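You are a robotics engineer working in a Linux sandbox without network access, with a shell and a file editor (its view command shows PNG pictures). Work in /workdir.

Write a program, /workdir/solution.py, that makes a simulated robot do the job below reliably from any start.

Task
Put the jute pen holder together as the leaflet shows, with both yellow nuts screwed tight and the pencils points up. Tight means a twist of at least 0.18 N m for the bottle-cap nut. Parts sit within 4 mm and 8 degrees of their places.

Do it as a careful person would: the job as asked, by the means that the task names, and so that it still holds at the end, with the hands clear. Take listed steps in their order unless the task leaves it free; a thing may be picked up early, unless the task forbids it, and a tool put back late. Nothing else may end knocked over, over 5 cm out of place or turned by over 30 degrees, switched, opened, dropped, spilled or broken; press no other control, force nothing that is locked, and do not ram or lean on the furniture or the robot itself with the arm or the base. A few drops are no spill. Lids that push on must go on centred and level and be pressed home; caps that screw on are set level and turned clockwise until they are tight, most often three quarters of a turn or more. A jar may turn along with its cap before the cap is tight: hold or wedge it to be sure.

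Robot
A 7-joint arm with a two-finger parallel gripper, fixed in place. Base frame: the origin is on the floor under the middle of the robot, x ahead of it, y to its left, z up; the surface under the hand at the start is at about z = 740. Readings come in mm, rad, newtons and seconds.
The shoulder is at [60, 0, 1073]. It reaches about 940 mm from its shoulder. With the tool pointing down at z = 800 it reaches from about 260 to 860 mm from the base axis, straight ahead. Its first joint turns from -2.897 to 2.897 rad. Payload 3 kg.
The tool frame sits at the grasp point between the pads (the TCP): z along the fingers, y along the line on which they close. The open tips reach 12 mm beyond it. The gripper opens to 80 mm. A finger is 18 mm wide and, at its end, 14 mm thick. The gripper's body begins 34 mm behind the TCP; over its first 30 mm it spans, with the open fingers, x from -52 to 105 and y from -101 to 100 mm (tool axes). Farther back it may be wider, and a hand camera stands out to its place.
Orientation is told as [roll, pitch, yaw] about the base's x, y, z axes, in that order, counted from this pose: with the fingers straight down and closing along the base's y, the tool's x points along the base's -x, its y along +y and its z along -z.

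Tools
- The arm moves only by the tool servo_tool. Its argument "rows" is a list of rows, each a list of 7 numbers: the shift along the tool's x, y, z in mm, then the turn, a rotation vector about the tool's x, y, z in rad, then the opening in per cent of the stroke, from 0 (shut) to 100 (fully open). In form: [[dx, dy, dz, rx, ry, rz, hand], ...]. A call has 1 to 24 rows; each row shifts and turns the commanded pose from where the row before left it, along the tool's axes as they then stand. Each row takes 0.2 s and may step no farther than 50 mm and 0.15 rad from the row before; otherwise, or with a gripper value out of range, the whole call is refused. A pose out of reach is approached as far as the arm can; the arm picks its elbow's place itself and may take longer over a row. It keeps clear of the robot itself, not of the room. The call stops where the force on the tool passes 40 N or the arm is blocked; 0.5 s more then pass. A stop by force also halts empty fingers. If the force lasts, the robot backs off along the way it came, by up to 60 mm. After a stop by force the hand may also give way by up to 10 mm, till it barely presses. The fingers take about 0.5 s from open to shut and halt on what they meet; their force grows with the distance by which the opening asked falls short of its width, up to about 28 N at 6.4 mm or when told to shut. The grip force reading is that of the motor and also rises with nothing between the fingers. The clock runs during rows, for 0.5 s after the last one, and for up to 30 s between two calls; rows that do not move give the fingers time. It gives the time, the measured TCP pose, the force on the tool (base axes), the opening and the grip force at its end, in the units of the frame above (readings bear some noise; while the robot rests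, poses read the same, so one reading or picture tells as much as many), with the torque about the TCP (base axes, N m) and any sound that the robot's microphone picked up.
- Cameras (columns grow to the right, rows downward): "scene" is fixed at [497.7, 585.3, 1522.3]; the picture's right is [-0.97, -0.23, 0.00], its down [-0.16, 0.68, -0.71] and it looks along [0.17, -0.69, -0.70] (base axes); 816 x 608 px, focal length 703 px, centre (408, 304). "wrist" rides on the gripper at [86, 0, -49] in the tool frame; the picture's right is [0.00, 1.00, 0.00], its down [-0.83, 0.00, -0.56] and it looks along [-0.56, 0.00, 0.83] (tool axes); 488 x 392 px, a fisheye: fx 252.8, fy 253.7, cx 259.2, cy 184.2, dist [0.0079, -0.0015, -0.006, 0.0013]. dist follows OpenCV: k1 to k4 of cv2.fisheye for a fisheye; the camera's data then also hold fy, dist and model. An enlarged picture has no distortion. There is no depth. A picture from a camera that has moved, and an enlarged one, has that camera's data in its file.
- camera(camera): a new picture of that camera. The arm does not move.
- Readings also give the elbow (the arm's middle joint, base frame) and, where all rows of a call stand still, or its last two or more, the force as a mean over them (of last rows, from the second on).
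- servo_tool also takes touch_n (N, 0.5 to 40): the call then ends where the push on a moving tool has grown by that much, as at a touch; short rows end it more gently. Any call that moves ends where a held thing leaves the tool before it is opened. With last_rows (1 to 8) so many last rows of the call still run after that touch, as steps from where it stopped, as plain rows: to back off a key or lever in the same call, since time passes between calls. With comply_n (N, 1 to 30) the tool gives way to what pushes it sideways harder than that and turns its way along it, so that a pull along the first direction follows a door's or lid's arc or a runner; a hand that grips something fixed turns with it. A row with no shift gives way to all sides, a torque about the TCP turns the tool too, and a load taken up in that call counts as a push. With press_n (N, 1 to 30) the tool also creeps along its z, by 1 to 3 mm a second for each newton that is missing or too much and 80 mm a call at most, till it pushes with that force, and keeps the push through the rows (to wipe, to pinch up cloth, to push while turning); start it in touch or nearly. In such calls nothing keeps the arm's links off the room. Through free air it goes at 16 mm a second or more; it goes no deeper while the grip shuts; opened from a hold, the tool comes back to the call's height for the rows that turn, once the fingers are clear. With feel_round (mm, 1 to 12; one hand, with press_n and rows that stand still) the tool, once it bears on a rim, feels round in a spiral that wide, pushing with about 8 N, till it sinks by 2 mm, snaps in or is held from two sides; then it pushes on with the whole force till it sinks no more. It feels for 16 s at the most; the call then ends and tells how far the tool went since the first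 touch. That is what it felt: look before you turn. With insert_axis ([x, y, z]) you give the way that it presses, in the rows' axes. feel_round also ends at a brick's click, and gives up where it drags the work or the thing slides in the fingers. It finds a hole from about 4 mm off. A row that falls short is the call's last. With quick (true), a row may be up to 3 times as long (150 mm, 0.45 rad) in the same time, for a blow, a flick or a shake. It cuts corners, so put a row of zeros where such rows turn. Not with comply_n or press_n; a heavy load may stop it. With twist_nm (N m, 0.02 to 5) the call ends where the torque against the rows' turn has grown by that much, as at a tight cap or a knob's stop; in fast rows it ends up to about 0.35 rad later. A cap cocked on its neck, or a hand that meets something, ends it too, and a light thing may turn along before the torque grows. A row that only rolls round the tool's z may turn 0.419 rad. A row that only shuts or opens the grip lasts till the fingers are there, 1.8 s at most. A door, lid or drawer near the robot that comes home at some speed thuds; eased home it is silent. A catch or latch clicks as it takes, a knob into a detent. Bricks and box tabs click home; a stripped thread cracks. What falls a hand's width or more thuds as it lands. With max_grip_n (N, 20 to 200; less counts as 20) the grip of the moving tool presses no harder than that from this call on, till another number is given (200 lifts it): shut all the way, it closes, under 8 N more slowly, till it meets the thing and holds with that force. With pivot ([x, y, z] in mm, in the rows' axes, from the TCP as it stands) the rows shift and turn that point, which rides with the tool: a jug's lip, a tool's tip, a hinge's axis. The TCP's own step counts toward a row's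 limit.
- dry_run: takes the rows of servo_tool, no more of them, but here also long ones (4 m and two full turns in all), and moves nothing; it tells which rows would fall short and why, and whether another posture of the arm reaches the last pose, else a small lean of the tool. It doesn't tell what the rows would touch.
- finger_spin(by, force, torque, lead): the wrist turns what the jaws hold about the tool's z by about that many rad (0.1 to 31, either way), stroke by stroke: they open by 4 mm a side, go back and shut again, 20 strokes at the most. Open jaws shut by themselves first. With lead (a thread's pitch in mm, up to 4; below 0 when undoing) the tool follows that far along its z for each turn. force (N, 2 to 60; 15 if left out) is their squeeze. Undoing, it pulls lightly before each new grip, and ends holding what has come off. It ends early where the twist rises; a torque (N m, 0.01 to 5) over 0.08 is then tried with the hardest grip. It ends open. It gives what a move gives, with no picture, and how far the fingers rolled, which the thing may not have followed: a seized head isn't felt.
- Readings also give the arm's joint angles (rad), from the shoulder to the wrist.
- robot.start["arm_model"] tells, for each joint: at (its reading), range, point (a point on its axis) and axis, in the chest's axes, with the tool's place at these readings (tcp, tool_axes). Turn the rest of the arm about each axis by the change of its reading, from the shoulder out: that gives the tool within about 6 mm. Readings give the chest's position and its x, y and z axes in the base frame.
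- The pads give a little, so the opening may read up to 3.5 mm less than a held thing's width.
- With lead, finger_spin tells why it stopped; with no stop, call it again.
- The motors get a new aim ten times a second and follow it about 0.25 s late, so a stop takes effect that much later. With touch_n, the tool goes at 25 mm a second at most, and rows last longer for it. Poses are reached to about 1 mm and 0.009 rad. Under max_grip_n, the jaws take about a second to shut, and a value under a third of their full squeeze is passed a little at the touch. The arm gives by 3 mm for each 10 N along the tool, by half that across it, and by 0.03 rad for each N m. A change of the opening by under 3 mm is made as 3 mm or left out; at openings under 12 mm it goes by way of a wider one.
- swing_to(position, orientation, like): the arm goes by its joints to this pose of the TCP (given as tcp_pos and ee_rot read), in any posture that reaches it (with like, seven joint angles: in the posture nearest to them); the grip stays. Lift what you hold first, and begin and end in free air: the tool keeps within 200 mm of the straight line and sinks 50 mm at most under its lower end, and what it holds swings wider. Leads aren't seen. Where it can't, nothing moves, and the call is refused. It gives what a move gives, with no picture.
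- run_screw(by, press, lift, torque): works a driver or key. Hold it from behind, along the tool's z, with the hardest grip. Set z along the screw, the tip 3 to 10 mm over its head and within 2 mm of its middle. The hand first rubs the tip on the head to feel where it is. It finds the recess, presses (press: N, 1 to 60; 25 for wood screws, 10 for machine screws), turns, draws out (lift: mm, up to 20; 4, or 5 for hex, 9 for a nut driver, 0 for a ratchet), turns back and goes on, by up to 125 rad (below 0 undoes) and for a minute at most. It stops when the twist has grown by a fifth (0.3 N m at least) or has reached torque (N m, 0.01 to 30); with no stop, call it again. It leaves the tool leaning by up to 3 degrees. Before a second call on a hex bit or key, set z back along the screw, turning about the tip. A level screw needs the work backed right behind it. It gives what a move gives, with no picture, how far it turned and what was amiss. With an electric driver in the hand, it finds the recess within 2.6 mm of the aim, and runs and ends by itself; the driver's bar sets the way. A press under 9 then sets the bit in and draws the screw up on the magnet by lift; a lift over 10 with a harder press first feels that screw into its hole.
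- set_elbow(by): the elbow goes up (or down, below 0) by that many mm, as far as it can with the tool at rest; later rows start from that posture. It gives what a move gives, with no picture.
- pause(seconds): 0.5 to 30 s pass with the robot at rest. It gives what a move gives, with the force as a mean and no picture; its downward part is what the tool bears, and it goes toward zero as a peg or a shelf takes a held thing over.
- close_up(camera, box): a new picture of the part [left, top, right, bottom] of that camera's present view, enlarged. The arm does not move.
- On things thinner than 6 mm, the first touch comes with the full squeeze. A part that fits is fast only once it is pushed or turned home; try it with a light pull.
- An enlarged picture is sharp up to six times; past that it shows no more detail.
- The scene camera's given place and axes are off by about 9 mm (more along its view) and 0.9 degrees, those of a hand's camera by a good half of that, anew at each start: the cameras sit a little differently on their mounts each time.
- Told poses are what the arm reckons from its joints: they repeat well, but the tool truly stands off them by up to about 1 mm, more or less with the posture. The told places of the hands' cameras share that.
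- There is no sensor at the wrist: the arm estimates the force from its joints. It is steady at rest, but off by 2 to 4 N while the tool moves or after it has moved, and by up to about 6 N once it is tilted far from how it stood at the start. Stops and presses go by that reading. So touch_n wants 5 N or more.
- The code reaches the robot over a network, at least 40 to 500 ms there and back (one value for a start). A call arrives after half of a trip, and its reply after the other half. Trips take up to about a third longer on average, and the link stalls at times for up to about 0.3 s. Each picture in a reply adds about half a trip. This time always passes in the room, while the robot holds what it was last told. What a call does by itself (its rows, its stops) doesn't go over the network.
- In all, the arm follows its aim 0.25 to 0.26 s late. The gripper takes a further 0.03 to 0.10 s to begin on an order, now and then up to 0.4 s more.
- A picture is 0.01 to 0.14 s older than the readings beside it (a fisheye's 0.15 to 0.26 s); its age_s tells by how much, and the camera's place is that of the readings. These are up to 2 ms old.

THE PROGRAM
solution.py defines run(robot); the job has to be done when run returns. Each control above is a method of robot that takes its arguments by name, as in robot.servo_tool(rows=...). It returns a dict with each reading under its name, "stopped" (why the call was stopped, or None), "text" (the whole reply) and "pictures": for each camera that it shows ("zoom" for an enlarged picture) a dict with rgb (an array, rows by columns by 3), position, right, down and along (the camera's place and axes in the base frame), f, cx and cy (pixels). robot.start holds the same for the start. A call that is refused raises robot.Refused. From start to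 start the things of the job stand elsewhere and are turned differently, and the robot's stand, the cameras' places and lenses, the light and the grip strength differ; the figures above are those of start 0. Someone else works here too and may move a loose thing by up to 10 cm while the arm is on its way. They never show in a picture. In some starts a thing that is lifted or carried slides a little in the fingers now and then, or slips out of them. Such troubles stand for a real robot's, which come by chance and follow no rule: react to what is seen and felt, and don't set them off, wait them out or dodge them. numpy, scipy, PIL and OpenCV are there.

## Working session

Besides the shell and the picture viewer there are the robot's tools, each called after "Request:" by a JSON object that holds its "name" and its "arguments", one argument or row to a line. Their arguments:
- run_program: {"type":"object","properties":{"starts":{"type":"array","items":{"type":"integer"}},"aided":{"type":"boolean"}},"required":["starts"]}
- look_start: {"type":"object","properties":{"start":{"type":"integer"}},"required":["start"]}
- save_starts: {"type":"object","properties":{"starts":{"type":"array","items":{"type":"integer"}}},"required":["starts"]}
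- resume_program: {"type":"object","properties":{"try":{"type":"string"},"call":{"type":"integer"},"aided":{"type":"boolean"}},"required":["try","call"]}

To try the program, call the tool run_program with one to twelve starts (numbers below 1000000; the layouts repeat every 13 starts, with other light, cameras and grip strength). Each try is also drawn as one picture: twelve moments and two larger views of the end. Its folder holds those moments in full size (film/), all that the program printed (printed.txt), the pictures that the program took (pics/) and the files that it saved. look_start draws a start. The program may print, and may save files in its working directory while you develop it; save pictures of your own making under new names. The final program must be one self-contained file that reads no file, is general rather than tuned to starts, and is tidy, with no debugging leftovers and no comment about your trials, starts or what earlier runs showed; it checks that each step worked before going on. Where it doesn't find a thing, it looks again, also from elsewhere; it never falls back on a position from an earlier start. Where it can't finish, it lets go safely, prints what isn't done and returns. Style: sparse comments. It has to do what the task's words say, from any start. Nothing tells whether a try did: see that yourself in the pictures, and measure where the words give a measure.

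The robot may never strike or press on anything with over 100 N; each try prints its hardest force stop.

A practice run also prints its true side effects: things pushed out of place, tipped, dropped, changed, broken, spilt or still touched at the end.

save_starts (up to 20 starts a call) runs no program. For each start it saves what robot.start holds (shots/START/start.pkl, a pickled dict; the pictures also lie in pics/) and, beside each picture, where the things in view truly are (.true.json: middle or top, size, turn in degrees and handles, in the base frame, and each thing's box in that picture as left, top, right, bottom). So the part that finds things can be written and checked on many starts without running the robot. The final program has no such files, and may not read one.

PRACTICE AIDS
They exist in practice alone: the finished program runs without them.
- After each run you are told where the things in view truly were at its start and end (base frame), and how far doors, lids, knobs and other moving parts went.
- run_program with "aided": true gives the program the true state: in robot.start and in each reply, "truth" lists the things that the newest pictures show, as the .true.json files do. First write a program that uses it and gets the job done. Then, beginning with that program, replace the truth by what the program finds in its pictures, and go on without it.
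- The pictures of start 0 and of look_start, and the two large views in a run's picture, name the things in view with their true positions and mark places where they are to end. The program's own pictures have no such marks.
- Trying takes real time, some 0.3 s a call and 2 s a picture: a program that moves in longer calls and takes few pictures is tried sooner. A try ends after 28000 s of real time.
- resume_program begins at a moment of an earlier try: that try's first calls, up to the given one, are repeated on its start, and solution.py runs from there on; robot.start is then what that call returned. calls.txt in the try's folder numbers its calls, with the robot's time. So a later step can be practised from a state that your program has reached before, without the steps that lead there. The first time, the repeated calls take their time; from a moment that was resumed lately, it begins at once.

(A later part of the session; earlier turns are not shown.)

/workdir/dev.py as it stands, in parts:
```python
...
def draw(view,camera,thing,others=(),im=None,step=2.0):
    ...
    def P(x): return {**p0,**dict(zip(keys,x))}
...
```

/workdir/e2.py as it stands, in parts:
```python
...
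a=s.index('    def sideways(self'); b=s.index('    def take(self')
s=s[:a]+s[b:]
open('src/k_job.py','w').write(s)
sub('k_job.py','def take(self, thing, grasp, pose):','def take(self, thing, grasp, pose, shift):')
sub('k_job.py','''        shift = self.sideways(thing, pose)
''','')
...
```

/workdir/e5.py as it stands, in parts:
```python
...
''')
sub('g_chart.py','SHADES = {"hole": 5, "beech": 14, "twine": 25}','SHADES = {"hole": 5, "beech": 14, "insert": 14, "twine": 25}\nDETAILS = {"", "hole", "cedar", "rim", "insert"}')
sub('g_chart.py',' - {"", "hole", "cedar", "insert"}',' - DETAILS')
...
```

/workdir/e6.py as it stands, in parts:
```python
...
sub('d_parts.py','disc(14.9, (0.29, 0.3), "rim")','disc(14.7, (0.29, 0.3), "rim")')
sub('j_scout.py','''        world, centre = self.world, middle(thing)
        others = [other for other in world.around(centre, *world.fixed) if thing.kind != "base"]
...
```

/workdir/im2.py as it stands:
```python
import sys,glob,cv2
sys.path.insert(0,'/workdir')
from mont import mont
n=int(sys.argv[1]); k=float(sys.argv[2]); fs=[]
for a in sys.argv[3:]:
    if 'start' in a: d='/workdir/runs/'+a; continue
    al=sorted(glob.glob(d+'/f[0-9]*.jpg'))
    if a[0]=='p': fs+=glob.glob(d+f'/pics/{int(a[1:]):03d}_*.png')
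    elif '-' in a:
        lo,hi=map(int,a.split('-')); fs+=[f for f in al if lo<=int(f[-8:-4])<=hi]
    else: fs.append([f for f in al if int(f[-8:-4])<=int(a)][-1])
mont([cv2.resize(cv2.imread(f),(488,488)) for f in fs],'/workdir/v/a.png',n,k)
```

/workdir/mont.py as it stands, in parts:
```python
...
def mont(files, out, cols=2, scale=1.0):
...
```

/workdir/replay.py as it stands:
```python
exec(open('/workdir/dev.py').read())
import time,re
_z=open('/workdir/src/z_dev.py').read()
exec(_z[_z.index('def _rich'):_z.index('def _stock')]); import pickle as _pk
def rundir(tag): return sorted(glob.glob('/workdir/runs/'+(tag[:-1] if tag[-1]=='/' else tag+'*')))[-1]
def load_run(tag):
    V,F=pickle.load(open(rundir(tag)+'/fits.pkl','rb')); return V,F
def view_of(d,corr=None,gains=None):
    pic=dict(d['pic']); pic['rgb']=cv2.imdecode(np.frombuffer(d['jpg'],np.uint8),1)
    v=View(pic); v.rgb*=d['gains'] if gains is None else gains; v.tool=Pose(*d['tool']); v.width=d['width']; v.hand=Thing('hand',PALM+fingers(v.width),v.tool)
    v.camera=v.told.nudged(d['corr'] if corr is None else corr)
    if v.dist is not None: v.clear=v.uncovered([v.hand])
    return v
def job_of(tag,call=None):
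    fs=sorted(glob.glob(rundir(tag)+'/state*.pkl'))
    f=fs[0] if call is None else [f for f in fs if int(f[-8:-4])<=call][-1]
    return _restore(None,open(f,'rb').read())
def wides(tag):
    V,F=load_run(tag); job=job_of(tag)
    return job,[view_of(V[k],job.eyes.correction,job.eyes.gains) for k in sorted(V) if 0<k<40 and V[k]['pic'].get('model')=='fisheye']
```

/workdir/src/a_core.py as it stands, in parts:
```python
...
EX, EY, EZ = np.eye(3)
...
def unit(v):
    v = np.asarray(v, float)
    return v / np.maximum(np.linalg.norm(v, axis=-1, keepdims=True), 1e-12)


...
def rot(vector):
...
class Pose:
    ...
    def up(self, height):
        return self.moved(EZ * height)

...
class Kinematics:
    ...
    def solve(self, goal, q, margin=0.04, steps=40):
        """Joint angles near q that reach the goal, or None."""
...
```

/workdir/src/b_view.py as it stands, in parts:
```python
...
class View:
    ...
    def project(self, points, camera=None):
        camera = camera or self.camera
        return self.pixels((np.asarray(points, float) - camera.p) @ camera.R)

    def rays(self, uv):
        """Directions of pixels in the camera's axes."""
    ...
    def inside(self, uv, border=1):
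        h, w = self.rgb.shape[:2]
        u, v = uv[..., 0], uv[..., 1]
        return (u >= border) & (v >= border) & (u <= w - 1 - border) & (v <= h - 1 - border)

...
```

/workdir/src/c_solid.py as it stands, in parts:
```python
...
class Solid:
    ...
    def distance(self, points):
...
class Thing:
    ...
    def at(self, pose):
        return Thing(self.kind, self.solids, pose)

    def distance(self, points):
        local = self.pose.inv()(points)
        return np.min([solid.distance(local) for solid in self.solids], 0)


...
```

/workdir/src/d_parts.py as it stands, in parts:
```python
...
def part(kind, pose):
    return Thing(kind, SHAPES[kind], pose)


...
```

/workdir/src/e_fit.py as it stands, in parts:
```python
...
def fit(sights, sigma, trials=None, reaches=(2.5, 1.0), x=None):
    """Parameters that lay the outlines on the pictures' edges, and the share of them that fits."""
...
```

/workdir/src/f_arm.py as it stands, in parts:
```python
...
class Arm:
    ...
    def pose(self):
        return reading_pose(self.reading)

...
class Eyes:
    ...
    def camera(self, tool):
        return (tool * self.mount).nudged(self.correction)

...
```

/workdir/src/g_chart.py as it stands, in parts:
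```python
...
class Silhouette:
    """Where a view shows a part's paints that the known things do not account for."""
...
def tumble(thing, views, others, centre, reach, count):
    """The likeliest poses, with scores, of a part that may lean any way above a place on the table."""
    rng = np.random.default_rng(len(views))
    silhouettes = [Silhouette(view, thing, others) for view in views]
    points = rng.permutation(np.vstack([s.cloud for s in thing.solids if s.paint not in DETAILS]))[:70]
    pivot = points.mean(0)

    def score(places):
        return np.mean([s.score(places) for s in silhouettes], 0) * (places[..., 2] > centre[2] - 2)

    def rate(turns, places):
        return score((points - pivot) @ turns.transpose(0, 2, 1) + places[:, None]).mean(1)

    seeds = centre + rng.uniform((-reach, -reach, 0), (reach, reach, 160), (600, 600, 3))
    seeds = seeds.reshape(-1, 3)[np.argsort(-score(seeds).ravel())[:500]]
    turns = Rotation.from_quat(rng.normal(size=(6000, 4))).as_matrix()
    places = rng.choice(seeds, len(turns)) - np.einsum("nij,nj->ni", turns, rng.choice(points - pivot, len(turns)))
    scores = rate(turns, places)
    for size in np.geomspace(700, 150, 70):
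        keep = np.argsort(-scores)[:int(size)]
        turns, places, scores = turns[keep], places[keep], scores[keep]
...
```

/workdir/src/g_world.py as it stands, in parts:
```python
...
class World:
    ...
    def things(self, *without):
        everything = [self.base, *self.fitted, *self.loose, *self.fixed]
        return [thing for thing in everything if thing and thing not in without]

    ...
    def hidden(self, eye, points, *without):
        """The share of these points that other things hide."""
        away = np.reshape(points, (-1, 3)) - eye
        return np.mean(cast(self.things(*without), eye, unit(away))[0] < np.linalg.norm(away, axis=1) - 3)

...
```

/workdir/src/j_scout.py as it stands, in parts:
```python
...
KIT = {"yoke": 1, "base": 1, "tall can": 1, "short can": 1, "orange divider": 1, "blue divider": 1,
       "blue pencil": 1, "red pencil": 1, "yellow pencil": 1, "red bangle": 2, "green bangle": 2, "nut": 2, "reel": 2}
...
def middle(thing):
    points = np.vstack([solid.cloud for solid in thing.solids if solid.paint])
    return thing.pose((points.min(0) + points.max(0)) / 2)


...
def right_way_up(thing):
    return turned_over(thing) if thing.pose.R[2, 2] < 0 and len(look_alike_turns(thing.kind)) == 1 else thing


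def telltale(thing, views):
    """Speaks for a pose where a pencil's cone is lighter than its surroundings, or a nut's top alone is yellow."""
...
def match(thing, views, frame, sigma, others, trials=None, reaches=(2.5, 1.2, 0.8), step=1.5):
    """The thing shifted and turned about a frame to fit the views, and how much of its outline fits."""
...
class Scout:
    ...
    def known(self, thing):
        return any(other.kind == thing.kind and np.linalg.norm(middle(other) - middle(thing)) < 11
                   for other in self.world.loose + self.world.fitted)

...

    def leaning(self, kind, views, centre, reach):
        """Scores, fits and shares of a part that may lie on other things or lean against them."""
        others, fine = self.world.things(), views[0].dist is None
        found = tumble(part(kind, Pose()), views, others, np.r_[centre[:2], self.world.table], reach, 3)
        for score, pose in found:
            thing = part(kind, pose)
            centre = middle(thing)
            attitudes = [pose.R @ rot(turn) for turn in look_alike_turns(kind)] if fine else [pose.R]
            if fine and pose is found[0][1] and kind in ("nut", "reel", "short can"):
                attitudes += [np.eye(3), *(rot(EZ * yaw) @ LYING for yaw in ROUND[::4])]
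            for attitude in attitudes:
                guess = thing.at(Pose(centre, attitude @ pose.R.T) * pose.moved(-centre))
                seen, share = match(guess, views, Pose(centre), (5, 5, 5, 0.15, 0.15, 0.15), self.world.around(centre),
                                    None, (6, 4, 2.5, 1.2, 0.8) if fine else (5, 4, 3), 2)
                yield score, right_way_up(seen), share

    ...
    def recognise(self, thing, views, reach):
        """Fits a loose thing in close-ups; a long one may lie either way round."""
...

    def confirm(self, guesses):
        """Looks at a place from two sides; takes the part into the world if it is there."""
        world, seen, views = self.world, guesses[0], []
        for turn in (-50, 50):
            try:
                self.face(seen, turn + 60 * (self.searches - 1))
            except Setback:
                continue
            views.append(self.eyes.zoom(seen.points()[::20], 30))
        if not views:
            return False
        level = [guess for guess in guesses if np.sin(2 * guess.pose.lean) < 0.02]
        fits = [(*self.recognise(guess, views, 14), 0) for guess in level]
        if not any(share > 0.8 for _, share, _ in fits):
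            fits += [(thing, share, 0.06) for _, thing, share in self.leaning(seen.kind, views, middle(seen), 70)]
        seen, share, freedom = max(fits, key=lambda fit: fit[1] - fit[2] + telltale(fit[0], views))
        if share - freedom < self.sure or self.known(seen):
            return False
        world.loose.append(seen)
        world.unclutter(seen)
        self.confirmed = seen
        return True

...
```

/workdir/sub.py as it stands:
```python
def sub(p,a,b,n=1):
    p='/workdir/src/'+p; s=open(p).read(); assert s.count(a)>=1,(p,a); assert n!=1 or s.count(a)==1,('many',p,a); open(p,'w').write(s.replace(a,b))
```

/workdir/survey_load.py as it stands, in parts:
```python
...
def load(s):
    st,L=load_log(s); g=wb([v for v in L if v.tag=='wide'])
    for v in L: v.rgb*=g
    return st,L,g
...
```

```bash
cd /workdir && python - <<'E'
from sub import sub
sub('j_scout.py','''        if not views:
            return False
        level = [guess for guess in guesses if np.sin(2 * guess.pose.lean) < 0.02]
        fits = [(*self.recognise(guess, views, 14), 0) for guess in level]
        if not any(share > 0.8 for _, share, _ in fits):
            fits += [(thing, share, 0.06) for _, thing, share in self.leaning(seen.kind, views, middle(seen), 70)]
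        seen, share, freedom = max(fits, key=lambda fit: fit[1] - fit[2] + telltale(fit[0], views))
        if share - freedom < self.sure or self.known(seen):
''','''        seen, share = self.identify(guesses, views) if views else (None, 0)
        if share < self.sure or self.known(seen):
''')
sub('j_scout.py','''    def confirm(self, guesses):
''','''    def identify(self, guesses, views):
        """The best fit near these guesses, level or leaning, and how much speaks for it."""
        level = [guess for guess in guesses if np.sin(2 * guess.pose.lean) < 0.02]
        fits = [self.recognise(guess, views, 14) for guess in level]
        if not any(share > 0.8 for _, share in fits):
            found = self.leaning(guesses[0].kind, views, middle(guesses[0]), 70)
            fits += [(thing, share - 0.06) for _, thing, share in found]
        return max(fits, key=lambda pair: pair[1] + telltale(pair[0], views))

    def confirm(self, guesses):
''')
E
cat > mk_conf.py <<'E'
exec(open('/workdir/replay.py').read())
import ast,os
cases=[]
for d in sorted(glob.glob('/workdir/runs/0[2-9]*_start*')):
    tag=os.path.basename(d)+'/'
    if not os.path.exists(d+'/fits.pkl') or int(tag[:3])<22: continue
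    L=[l for l in open(d+'/log.txt') if 'CONFIRM' in l and 'TRUTH' in l]
    if not L: continue
    V,F=load_run(tag); prev=0
    for l in L:
        m=re.match(r'\[ *(\d+) .*CONFIRM (\w+) ([a-z ]+) \[(.*?)\] tilt (\d+) TRUTH (.*)',l)
        c=int(m[1]); kind=m[3]; truth=ast.literal_eval(m[6])
        ks=[k for k in sorted(V) if prev<k<=c][-2:]; ks=[k for k in ks if V[k]['pic'].get('model')!='fisheye']; prev=c
        fs=[f for f in F if ks and f[0]==ks[0] and f[1]==kind]
        if not fs: continue
        if tuple(fs[0][4])[:2]==(14,14): g=fs[0][2]
        else:
            vs=[view_of(V[k]) for k in ks]
            if len(vs)<2: continue
            A=0;b=0
            for v in vs:
                r=v.camera.R@v.rays(np.array([v.rgb.shape[1::-1]])/2.)[0]; P=np.eye(3)-np.outer(r,r); A=A+P; b=b+P@v.camera.p
            p=np.linalg.solve(A,b); th=part(kind,Pose(R=rot(EX*.7))); g=(p-middle(th),th.pose.R)
        cases.append(dict(tag=tag,call=c,kind=kind,truth=truth,guess=g,views=[V[k] for k in ks],was=m[2]=='True',at=[float(x) for x in m[4].split()]))
pickle.dump(cases,open('/workdir/conf.pkl','wb'))
n=dict(hit=0,miss=0,false=0,none=0,notruth=0)
for c in cases:
    gm=middle(part(c['kind'],Pose(*c['guess'])))
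    dg=min([np.linalg.norm(gm-t[0]) for t in c['truth']]+[999]); da=min([np.linalg.norm(np.array(c['at'])-t[0]) for t in c['truth']]+[999])
    n['hit' if c['was'] and da<9 else 'false' if c['was'] else 'miss' if dg<45 else 'none']+=1
print(len(cases),n)
E
OMP_NUM_THREADS=1 python mk_conf.py
```

```text
336 {'hit': 172, 'miss': 48, 'false': 20, 'none': 96, 'notruth': 0}
```

```bash
cd /workdir && cat > b_conf.py <<'E'
exec(open('/workdir/replay.py').read())
from multiprocessing import Pool
cases=pickle.load(open('/workdir/conf.pkl','rb'))
def label(c):
    gm=middle(part(c['kind'],Pose(*c['guess'])))
    c['dg']=min([np.linalg.norm(gm-t[0]) for t in c['truth']]+[999]); da=min([np.linalg.norm(np.array(c['at'])-t[0]) for t in c['truth']]+[999])
    return 'hit' if c['was'] and da<9 else 'false' if c['was'] else 'miss' if c['dg']<45 else 'none'
for c in cases: c['label']=label(c)
def setup(i):
    c=cases[i]; job=job_of(c['tag'],c['call']-1); views=[view_of(v) for v in c['views']]
    return c,job,views,part(c['kind'],Pose(*c['guess']))
def one(i):
    c,job,views,g=setup(i); t=time.process_time()
    seen,share=job.scout.identify([g],views)
    e=min([np.linalg.norm(middle(seen)-t[0]) for t in c['truth']]+[999])
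    return i,seen.pose.p,seen.pose.R,share,e,job.scout.known(seen),time.process_time()-t
if __name__=='__main__' and len(sys.argv)>2:
    idx=[i for i,c in enumerate(cases) if c['label'] in sys.argv[2].split(',')]
    with Pool(2) as p: res=p.map(one,idx,1)
    pickle.dump(res,open(sys.argv[1],'wb'))
    from collections import Counter
    print(Counter((cases[i]['label'],('ok' if e<9 else 'FALSE') if s>=.58 and not k else 'no') for i,_,_,s,e,k,t in res), 'mean t',np.mean([r[-1] for r in res]),'max',max(r[-1] for r in res))
E
OMP_NUM_THREADS=1 timeout 570 python b_conf.py r0.pkl miss,false; python - <<'E'
import pickle,numpy as np
cases=pickle.load(open('/workdir/conf.pkl','rb'))
for i,p,R,s,e,k,t in pickle.load(open('/workdir/r0.pkl','rb')):
    c=cases[i]
    tr=min(c['truth'],key=lambda t:np.linalg.norm(np.array(c['at'])-t[0])) if c['truth'] else None
    print(i,c['tag'][:3],c['tag'][9:-1],c['kind'],'was',int(c['was']),'now %.2f e%.0f'%(s,e),'tilt',tr and tr[2])
E
```

```text
Counter({('miss', 'no'): 43, ('false', 'FALSE'): 18, ('miss', 'ok'): 4, ('false', 'no'): 2, ('miss', 'FALSE'): 1}) mean t 4.194998610455881 max 6.232128232000001
8 022 12 nut was 1 now 1.00 e466 tilt 0
9 022 12 nut was 1 now 0.99 e443 tilt 0
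18 022 8 nut was 1 now 0.78 e172 tilt 0
19 022 8 nut was 1 now 0.99 e162 tilt 0
36 024 67 nut was 1 now 0.76 e309 tilt 0
37 024 67 nut was 1 now 0.98 e254 tilt 0
51 024 69 nut was 1 now 0.68 e452 tilt 0
95 024 72 nut was 1 now 1.00 e135 tilt 0
152 024 73 nut was 1 now 0.47 e169 tilt 0
165 024 73 nut was 0 now 0.12 e65 tilt 0
204 039 100 nut was 1 now 0.98 e133 tilt 0
205 039 100 nut was 1 now 0.91 e155 tilt 0
208 039 89 blue divider was 0 now 0.72 e116 tilt 5
209 039 89 blue divider was 0 now 0.51 e25 tilt 5
219 039 91 nut was 1 now 0.99 e234 tilt 0
226 039 92 nut was 1 now 0.96 e234 tilt 0
230 039 93 orange divider was 0 now 0.41 e30 tilt 58
231 039 93 orange divider was 0 now 0.19 e10 tilt 58
232 039 93 orange divider was 0 now 0.37 e33 tilt 58
233 039 93 orange divider was 0 now 0.24 e36 tilt 58
234 039 93 orange divider was 0 now 0.18 e13 tilt 58
235 039 93 orange divider was 0 now 0.16 e10 tilt 58
236 039 93 orange divider was 0 now 0.15 e7 tilt 58
237 039 93 orange divider was 0 now 0.11 e20 tilt 58
238 039 93 orange divider was 0 now 0.21 e3 tilt 58
239 039 93 orange divider was 0 now 0.43 e31 tilt 58
240 039 93 orange divider was 0 now 0.22 e7 tilt 58
241 039 93 orange divider was 0 now 0.09 e12 tilt 58
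242 039 93 orange divider was 0 now 0.85 e1 tilt 58
243 039 93 orange divider was 0 now 0.50 e31 tilt 58
244 039 93 orange divider was 0 now 0.09 e14 tilt 58
246 039 93 orange divider was 0 now 0.17 e11 tilt 58
247 039 93 orange divider was 0 now 0.79 e1 tilt 58
248 039 93 orange divider was 0 now 0.13 e8 tilt 58
251 039 93 orange divider was 0 now 0.32 e30 tilt 58
252 039 93 orange divider was 0 now 0.20 e23 tilt 58
253 039 93 orange divider was 0 now 0.10 e16 tilt 58
254 039 93 orange divider was 0 now 0.81 e1 tilt 58
255 039 93 orange divider was 0 now 0.16 e15 tilt 58
258 039 93 blue divider was 0 now 0.30 e9 tilt 72
259 039 93 blue divider was 1 now 0.14 e391 tilt 72
261 039 93 blue divider was 0 now 0.31 e10 tilt 72
265 039 93 blue divider was 0 now 0.33 e10 tilt 72
266 039 93 blue divider was 0 now 0.19 e27 tilt 72
267 039 93 blue divider was 0 now 0.21 e23 tilt 72
268 039 93 blue divider was 0 now 0.31 e10 tilt 72
271 039 93 blue divider was 1 now 0.67 e636 tilt 72
272 039 93 blue divider was 0 now 0.31 e10 tilt 72
276 039 93 blue divider was 0 now 0.34 e10 tilt 72
278 039 93 blue divider was 0 now 0.27 e20 tilt 72
279 039 93 blue divider was 0 now 0.20 e19 tilt 72
280 039 93 blue divider was 0 now 0.81 e1 tilt 72
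283 039 93 blue divider was 0 now 0.40 e10 tilt 72
284 039 93 blue divider was 0 now 0.25 e14 tilt 72
286 039 93 blue divider was 0 now 0.16 e15 tilt 72
288 039 93 blue divider was 0 now 0.31 e10 tilt 72
289 039 93 blue divider was 1 now 0.70 e427 tilt 72
290 039 93 blue divider was 0 now 0.29 e11 tilt 72
292 039 93 blue divider was 0 now 0.30 e11 tilt 72
294 039 93 blue divider was 0 now 0.35 e10 tilt 72
295 039 93 blue divider was 0 now 0.19 e20 tilt 72
296 039 93 blue divider was 0 now 0.24 e22 tilt 72
298 039 93 blue divider was 0 now 0.31 e10 tilt 72
299 039 93 blue divider was 1 now 0.94 e444 tilt 72
300 039 93 blue divider was 0 now 0.30 e10 tilt 72
306 039 95 nut was 1 now 0.95 e385 tilt 0
311 039 96 nut was 1 now 0.96 e171 tilt 0
334 039 99 nut was 1 now 0.93 e237 tilt 0
```

```bash
cd /workdir && cat > v_conf.py <<'E'
import sys; args=sys.argv[1:]; sys.argv=sys.argv[:1]
exec(open('/workdir/b_conf.py').read())
res={r[0]:r for r in pickle.load(open(args[0],'rb'))}
ims=[]
for i in map(int,args[1:]):
    c,job,views,g=setup(i); seen=g.at(Pose(*res[i][1:3])); others=job.world.things()
    for v in views:
        im=cv2.resize(draw(v,v.camera,seen,[v.hand,*others]),(488,488)); cv2.putText(im,f'{i} {res[i][3]:.2f}',(5,30),0,1,(255,255,255),2)
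        ims+=[im,cv2.resize(cv2.cvtColor((Silhouette(v,g,others).like*255).astype(np.uint8),cv2.COLOR_GRAY2BGR),(488,488))]
    if len(views)<2: ims+=[im*0,im*0]
mont(ims,'v/a.png',8,.48)
E
OMP_NUM_THREADS=1 python v_conf.py r0.pkl 231 238 258 265 208 271 289 299
```

```text
(no output)
```

View /workdir/v/a.png

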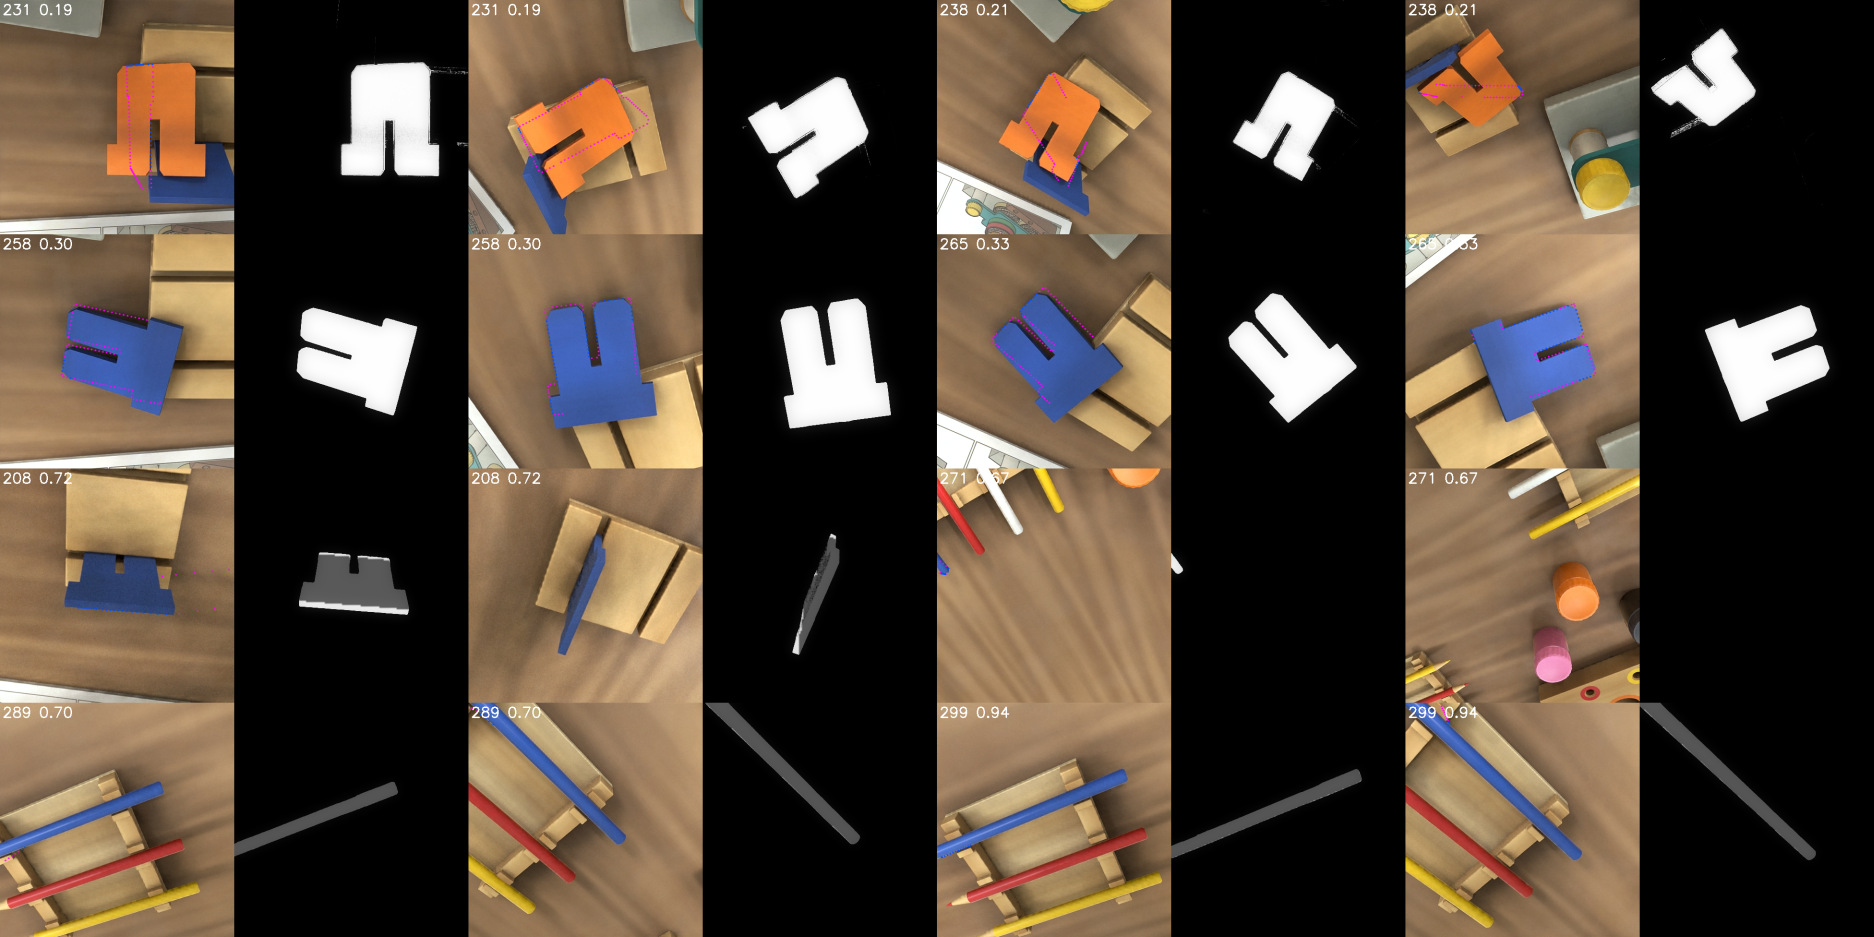

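```bash
cd /workdir && (OMP_NUM_THREADS=1 timeout 570 python b_conf.py r0h.pkl hit,none); python - <<'E'
from sub import sub
sub('g_chart.py','''    pivot = points.mean(0)

    def score(places):
        return np.mean([s.score(places) for s in silhouettes], 0) * (places[..., 2] > centre[2] - 2)

    def rate(turns, places):
        return score((points - pivot) @ turns.transpose(0, 2, 1) + places[:, None]).mean(1)
''','''    pivot, (spreads, axes) = points.mean(0), np.linalg.eigh(np.cov(points.T))
    sights = unit(centre - np.array([view.camera.p for view in views]))

    def score(places):
        return np.mean([s.score(places) for s in silhouettes], 0) * (places[..., 2] > centre[2] - 2)

    def rate(turns, places):
        """Of two poses within the silhouettes, the one that fills more of them is the better."""
        breadth = np.linalg.norm(sights @ turns @ axes * np.sqrt(spreads[0] / spreads), axis=2).mean(1)
        return score((points - pivot) @ turns.transpose(0, 2, 1) + places[:, None]).mean(1) * (0.75 + 0.3 * breadth)
''')
sub('j_scout.py','''            fits += [(thing, share - 0.06) for _, thing, share in found]
''','''            fits += [(thing, share * min(1, self.shown(thing, views) / 0.4) - 0.06) for _, thing, share in found]
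''')
sub('j_scout.py','''    def identify(self, guesses, views):
''','''    def shown(self, thing, views):
        """The share of a thing that lies in the pictures and is not hidden."""
        points = thing.points()[::10]
        return np.mean([view.inside(view.project(points)).mean() * (1 - self.world.hidden(view.camera.p, points))
                        for view in views])

    def identify(self, guesses, views):
''')
E
```

```text
Counter({('hit', 'ok'): 141, ('none', 'no'): 86, ('hit', 'no'): 29, ('none', 'FALSE'): 10, ('hit', 'FALSE'): 2}) mean t 1.8042551175783583 max 6.074099069999988
```

```bash
cd /workdir && OMP_NUM_THREADS=1 timeout 570 python b_conf.py r1.pkl miss,false; cat > s_conf.py <<'E'
import pickle,numpy as np,sys
cases=pickle.load(open('/workdir/conf.pkl','rb'))
print('; '.join('%d %s %.2f e%.0f'%(i,cases[i]['kind'][:3],s,e) for i,p,R,s,e,k,t in pickle.load(open(sys.argv[1],'rb')) if cases[i]['kind']!='nut'))
E
python s_conf.py r1.pkl
```

```text
Counter({('miss', 'ok'): 44, ('false', 'FALSE'): 15, ('false', 'no'): 5, ('miss', 'no'): 4}) mean t 4.298589039808822 max 6.394965205999998
208 blu 0.58 e2; 209 blu 0.51 e31; 230 ora 0.77 e1; 231 ora 0.62 e3; 232 ora 0.83 e1; 233 ora 0.77 e1; 234 ora 0.84 e1; 235 ora 0.74 e1; 236 ora 0.84 e1; 237 ora 0.84 e1; 238 ora 0.79 e1; 239 ora 0.85 e1; 240 ora 0.87 e1; 241 ora 0.73 e1; 242 ora 0.85 e1; 243 ora 0.84 e1; 244 ora 0.83 e1; 246 ora 0.83 e1; 247 ora 0.79 e1; 248 ora 0.85 e1; 251 ora 0.34 e19; 252 ora 0.68 e1; 253 ora 0.80 e1; 254 ora 0.81 e1; 255 ora 0.83 e1; 258 blu 0.76 e1; 259 blu 0.14 e391; 261 blu 0.77 e1; 265 blu 0.83 e1; 266 blu 0.78 e1; 267 blu 0.79 e1; 268 blu 0.81 e1; 271 blu -0.01 e634; 272 blu 0.79 e1; 276 blu 0.84 e0; 278 blu 0.79 e1; 279 blu 0.80 e1; 280 blu 0.81 e1; 283 blu 0.82 e1; 284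 blu 0.77 e0; 286 blu 0.71 e1; 288 blu 0.80 e1; 289 blu 0.13 e361; 290 blu 0.76 e1; 292 blu 0.83 e1; 294 blu 0.82 e1; 295 blu 0.79 e0; 296 blu 0.79 e1; 298 blu 0.82 e1; 299 blu 0.13 e356; 300 blu 0.75 e1
```

```bash
cd /workdir && OMP_NUM_THREADS=1 timeout 570 python b_conf.py r1h.pkl hit,none; python - <<'E'
import pickle,numpy as np,sys
cases=pickle.load(open('/workdir/conf.pkl','rb'))
A=pickle.load(open('/workdir/r0h.pkl','rb'));B=pickle.load(open('/workdir/r1h.pkl','rb'))
for a,b in zip(A,B):
    c=cases[a[0]]
    sa=(a[3]>=.58,a[4]<9); sb=(b[3]>=.58,b[4]<9)
    if (sa[0] or sb[0] or c['was']) and (sa!=(True,True) or sb!=(True,True)): print(a[0],c['tag'][:3],c['tag'][9:-1],c['kind'],int(c['was']),'%.2f e%.0f -> %.2f e%.0f'%(a[3],a[4],b[3],b[4]),'known' if b[5] else '')
E
```

```text
Counter({('hit', 'ok'): 143, ('none', 'no'): 92, ('hit', 'no'): 29, ('none', 'FALSE'): 2, ('none', 'ok'): 2}) mean t 1.8228477550447761 max 6.244138498000012
0 022 1 nut 0 0.63 e203 -> 0.61 e203 
1 022 1 nut 0 0.72 e350 -> 0.13 e337 
42 024 68 blue divider 1 0.39 e8 -> 0.89 e2 
69 024 70 blue divider 1 0.90 e11 -> 0.75 e1 known
107 024 73 nut 1 0.83 e1 -> 0.52 e0 known
121 024 73 nut 0 0.72 e171 -> 0.75 e175 
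133 024 73 nut 0 0.58 e201 -> 0.05 e163 
138 024 73 nut 0 0.63 e167 -> 0.51 e165 
155 024 73 nut 0 0.67 e155 -> 0.07 e205 
168 024 73 nut 0 0.65 e151 -> 0.01 e177 
172 024 75 yoke 1 0.62 e9 -> 0.48 e19 
183 024 76 orange divider 1 0.54 e12 -> 0.21 e12 
188 025 75 yoke 1 0.08 e51 -> -0.03 e174 
207 039 89 orange divider 1 0.29 e5 -> 0.80 e1 
210 039 89 blue divider 1 0.44 e2 -> 0.44 e2 
245 039 93 orange divider 0 0.19 e17 -> 0.70 e1 
260 039 93 blue divider 0 0.94 e390 -> 0.13 e384 
269 039 93 blue divider 0 0.65 e629 -> 0.45 e617 
291 039 93 blue divider 0 0.61 e402 -> 0.15 e414 
293 039 93 blue divider 0 0.22 e22 -> 0.76 e1 
```

```bash
cd /workdir && OMP_NUM_THREADS=1 python v_conf.py r1h.pkl 172 188 183 0 121 107; python - <<'E'
import pickle
cases=pickle.load(open('/workdir/conf.pkl','rb'))
for i in (172,188,183,0,121,107): print(i,cases[i]['truth'],cases[i]['at'],cases[i]['call'])
print([(i,c['tag'],c['was'],c['truth'][0][2] if c['truth'] else None) for i,c in enumerate(cases) if c['kind']=='yoke'])
E
```

```text
172 [([773.0, 176.0, 772.0], -88.0, 116)] [772.8, 175.6, 774.8] 224
188 [([773.0, 176.0, 772.0], -88.0, 116)] [773.0, 177.3, 774.7] 309
183 [([628.0, 283.0, 763.0], -94.0, 82)] [628.3, 283.4, 763.5] 538
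0 [([264.0, -408.0, 747.0], 65.0, 0)] [453.2, -337.3, 755.6] 98
121 [([609.0, 81.0, 804.0], -92.0, 0)] [743.7, -40.5, 754.8] 757
107 [([404.0, 349.0, 747.0], -31.0, 0)] [404.3, 349.7, 745.8] 472
[(4, '022_start1/', True, 0), (5, '022_start1/', True, 0), (10, '022_start12/', True, 0), (11, '022_start12/', True, 0), (24, '024_start65/', True, 0), (32, '024_start67/', True, 0), (45, '024_start69/', True, 0), (94, '024_start72/', True, 11), (102, '024_start73/', True, 0), (172, '024_start75/', True, 116), (173, '024_start75/', True, 116), (174, '024_start75/', True, 116), (175, '024_start75/', True, 116), (176, '024_start75/', True, 116), (177, '024_start75/', True, 116), (178, '024_start75/', True, 116), (179, '024_start75/', True, 116), (180, '024_start75/', True, 116), (181, '024_start75/', True, 116), (186, '025_start75/', False, 116), (187, '025_start75/', True, 116), (188, '025_start75/', True, 116), (189, '025_start75/', True, 180), (224, '039_start92/', True, 0), (305, '039_start95/', True, 2), (333, '039_start99/', True, 0)]
```

View /workdir/v/a.png

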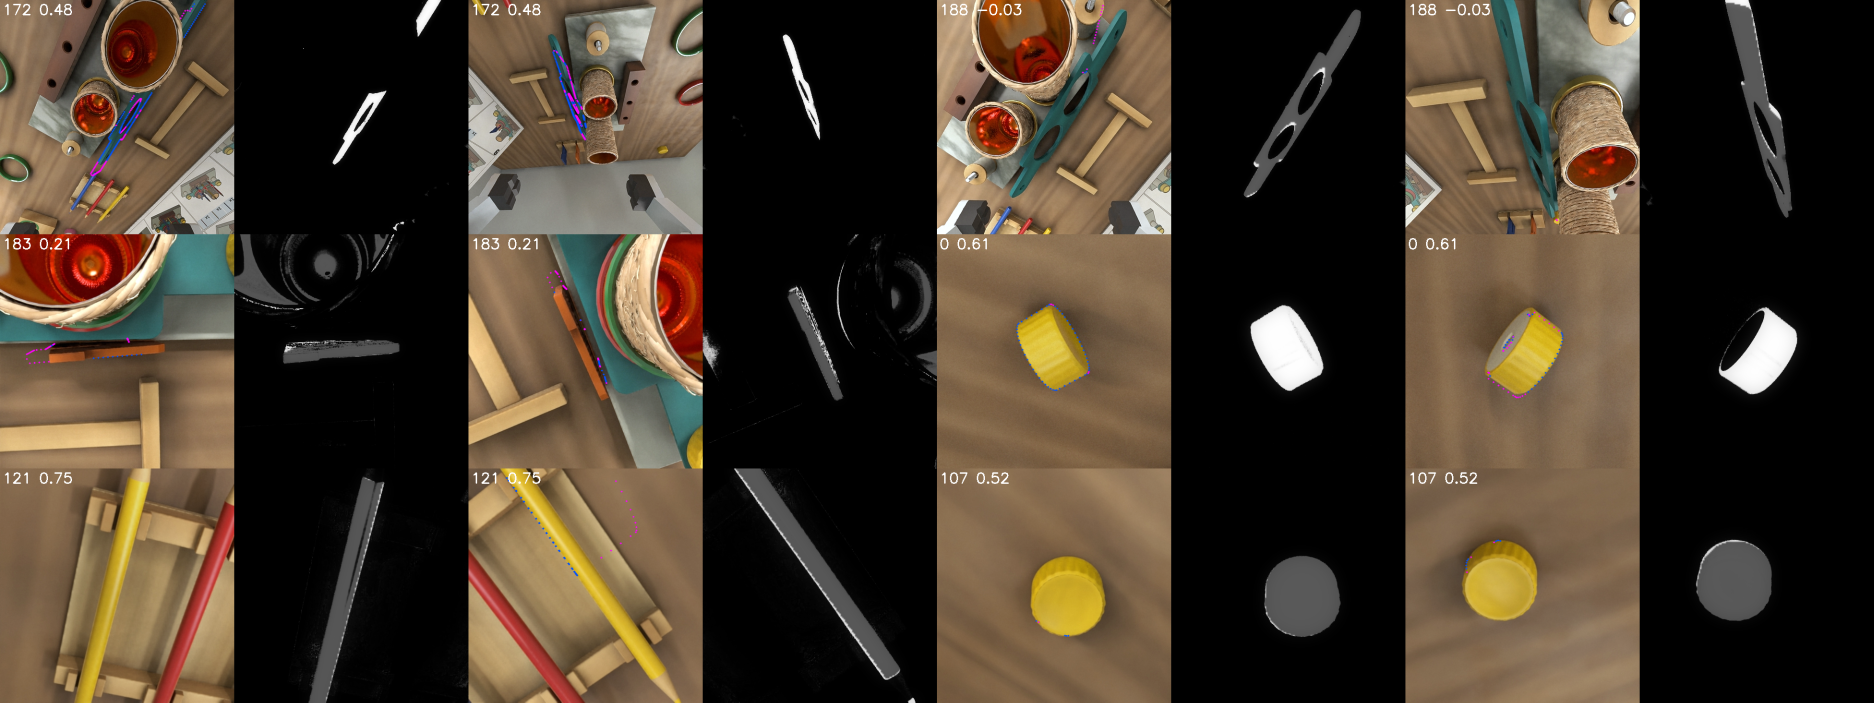

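```bash
cd /workdir && python - <<'E'
s=open('b_conf.py').read()
s=s.replace("    return c,job,views,part","""    g=middle(part(c['kind'],Pose(*c['guess']))); same=[t for t in job.world.loose if t.kind==c['kind']]
    if len(same)+sum(t.kind==c['kind'] for t in job.world.fitted)>=KIT[c['kind']] and same: job.world.loose.remove(min(same,key=lambda t:np.linalg.norm(middle(t)-g)))
    return c,job,views,part""")
open('b_conf.py','w').write(s)
E
OMP_NUM_THREADS=1 timeout 575 python b_conf.py r2.pkl hit,none,miss,false
```

```text
Counter({('hit', 'ok'): 169, ('none', 'no'): 91, ('miss', 'ok'): 44, ('false', 'FALSE'): 15, ('false', 'no'): 5, ('miss', 'no'): 4, ('none', 'FALSE'): 3, ('hit', 'no'): 3, ('none', 'ok'): 2}) mean t 2.303446869360118 max 6.351787540000004
```

```bash
cd /workdir && cat > g_conf.py <<'E'
import sys; args=sys.argv[1:]; sys.argv=sys.argv[:1]
exec(open('/workdir/b_conf.py').read())
gaps=[]
for i,p,R,s,e,k,t in pickle.load(open(args[0],'rb')):
    c=cases[i]
    if s<.42 and not (c['dg']<45): continue
    c,job,views,g=setup(i); th=g.at(Pose(p,R)); P=th.points()
    gap=min([P[:,2].min()-job.world.table]+[o.distance(P).min() for o in job.world.things()])
    if e<5 and s>.58: gaps.append(gap)
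    elif not (c['kind']=='nut' and s>.85): print(i,c['tag'][:3],c['tag'][9:-1],c['kind'],c['label'],'%.2f e%.0f gap %.1f shown %.2f'%(s,e,gap,job.scout.shown(th,views)),'known' if k else '')
print(np.percentile(gaps,[0,2,10,50,90,98,100]))
E
OMP_NUM_THREADS=1 python g_conf.py r2.pkl
```

```text
0 022 1 nut none 0.61 e203 gap -0.5 shown 1.00 
18 022 8 nut false 0.78 e172 gap -0.6 shown 1.00 
34 024 67 nut none 0.47 e10 gap -6.9 shown 0.43 known
36 024 67 nut false 0.76 e309 gap 1.1 shown 1.00 
51 024 69 nut false 0.66 e452 gap 0.8 shown 1.00 
107 024 73 nut hit 0.52 e0 gap -8.2 shown 0.29 known
121 024 73 nut none 0.75 e175 gap 66.0 shown 0.40 
138 024 73 nut none 0.51 e165 gap -2.3 shown 0.33 
155 024 73 nut none 0.68 e150 gap 68.3 shown 0.36 
165 024 73 nut miss 0.18 e65 gap -6.0 shown 0.90 
172 024 75 yoke hit 0.48 e19 gap -1.8 shown 0.75 
208 039 89 blue divider miss 0.57 e3 gap -8.1 shown 0.77 
209 039 89 blue divider miss 0.24 e14 gap -5.6 shown 0.88 
210 039 89 blue divider hit 0.44 e2 gap -7.1 shown 0.77 
249 039 93 orange divider none 0.49 e197 gap -1.7 shown 0.13 
251 039 93 orange divider miss 0.34 e19 gap -4.2 shown 0.85 
264 039 93 blue divider none 0.46 e630 gap 12.1 shown 0.68 
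269 039 93 blue divider none 0.45 e617 gap -1.5 shown 0.41 
[-7.686 -7.385 -7.069 -0.259  1.186  1.653  2.034]
```

```bash
cd /workdir && python - <<'E'
from sub import sub
sub('j_scout.py','''share * min(1, self.shown(thing, views) / 0.4) - 0.06''','share - 0.06')
sub('j_scout.py','''    def shown(self, thing, views):
        """The share of a thing that lies in the pictures and is not hidden."""
        points = thing.points()[::10]
        return np.mean([view.inside(view.project(points)).mean() * (1 - self.world.hidden(view.camera.p, points))
                        for view in views])

''','')
sub('j_scout.py','''    def leaning(self, kind''','''    def credit(self, thing, views):
        """A fit counts for less if the part hardly shows in the pictures, or if nothing holds it up."""
        world, points = self.world, thing.points()
        shown = np.mean([view.inside(view.project(points)).mean() * (1 - world.hidden(view.camera.p, points[::10]))
                         for view in views])
        gap = min([points[:, 2].min() - world.table] + [other.distance(points).min() for other in world.things()])
        return min(1, 2 * shown) * np.exp(-(max(gap, 0) / 18) ** 2)

    def leaning(self, kind''')
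sub('j_scout.py','yield score, right_way_up(seen), share','yield score, right_way_up(seen), share * self.credit(seen, views)')
E
cat t_top.py | head -30; python im2.py 4 0.8 039_start97 594-603
```

```text
exec(open('/workdir/mock.py').read())
def top(job,c=None,k=1.0,extra=()):
    w=job.world; c=w.middle if c is None else c
    im=np.full((1000,1000,3),255,np.uint8)
    def dots(P,col):
        for p in P: cv2.circle(im,(int(500+k*(p[0]-c[0])),int(500-k*(p[1]-c[1]))),1,col,-1)
    dots(w.bare,(200,255,200)); dots(w.clutter,(200,200,200))
    for t in w.walls+w.fixed: dots(t.points(),(0,0,0))
    for t in [w.base]+w.fitted: dots(t.points()[::3],(255,0,0))
    for t in w.loose: dots(t.points()[::3],(0,0,255))
    dots([job.arm.kin.shoulder],(0,128,0))
    for P,col in extra: dots(P,col)
    cv2.imwrite('/workdir/v/a.png',im)
if __name__=='__main__' and len(sys.argv)>2:
    job=job_of(sys.argv[1]+'/',int(sys.argv[2])); top(job,k=.8)
    F=job.scout.frame.inv()
    for t in job.world.fixed: print(t.kind,(F*t.pose).p,np.degrees((F*t.pose).yaw))
    print([s.pose.p for s in job.world.walls[0].solids])
```

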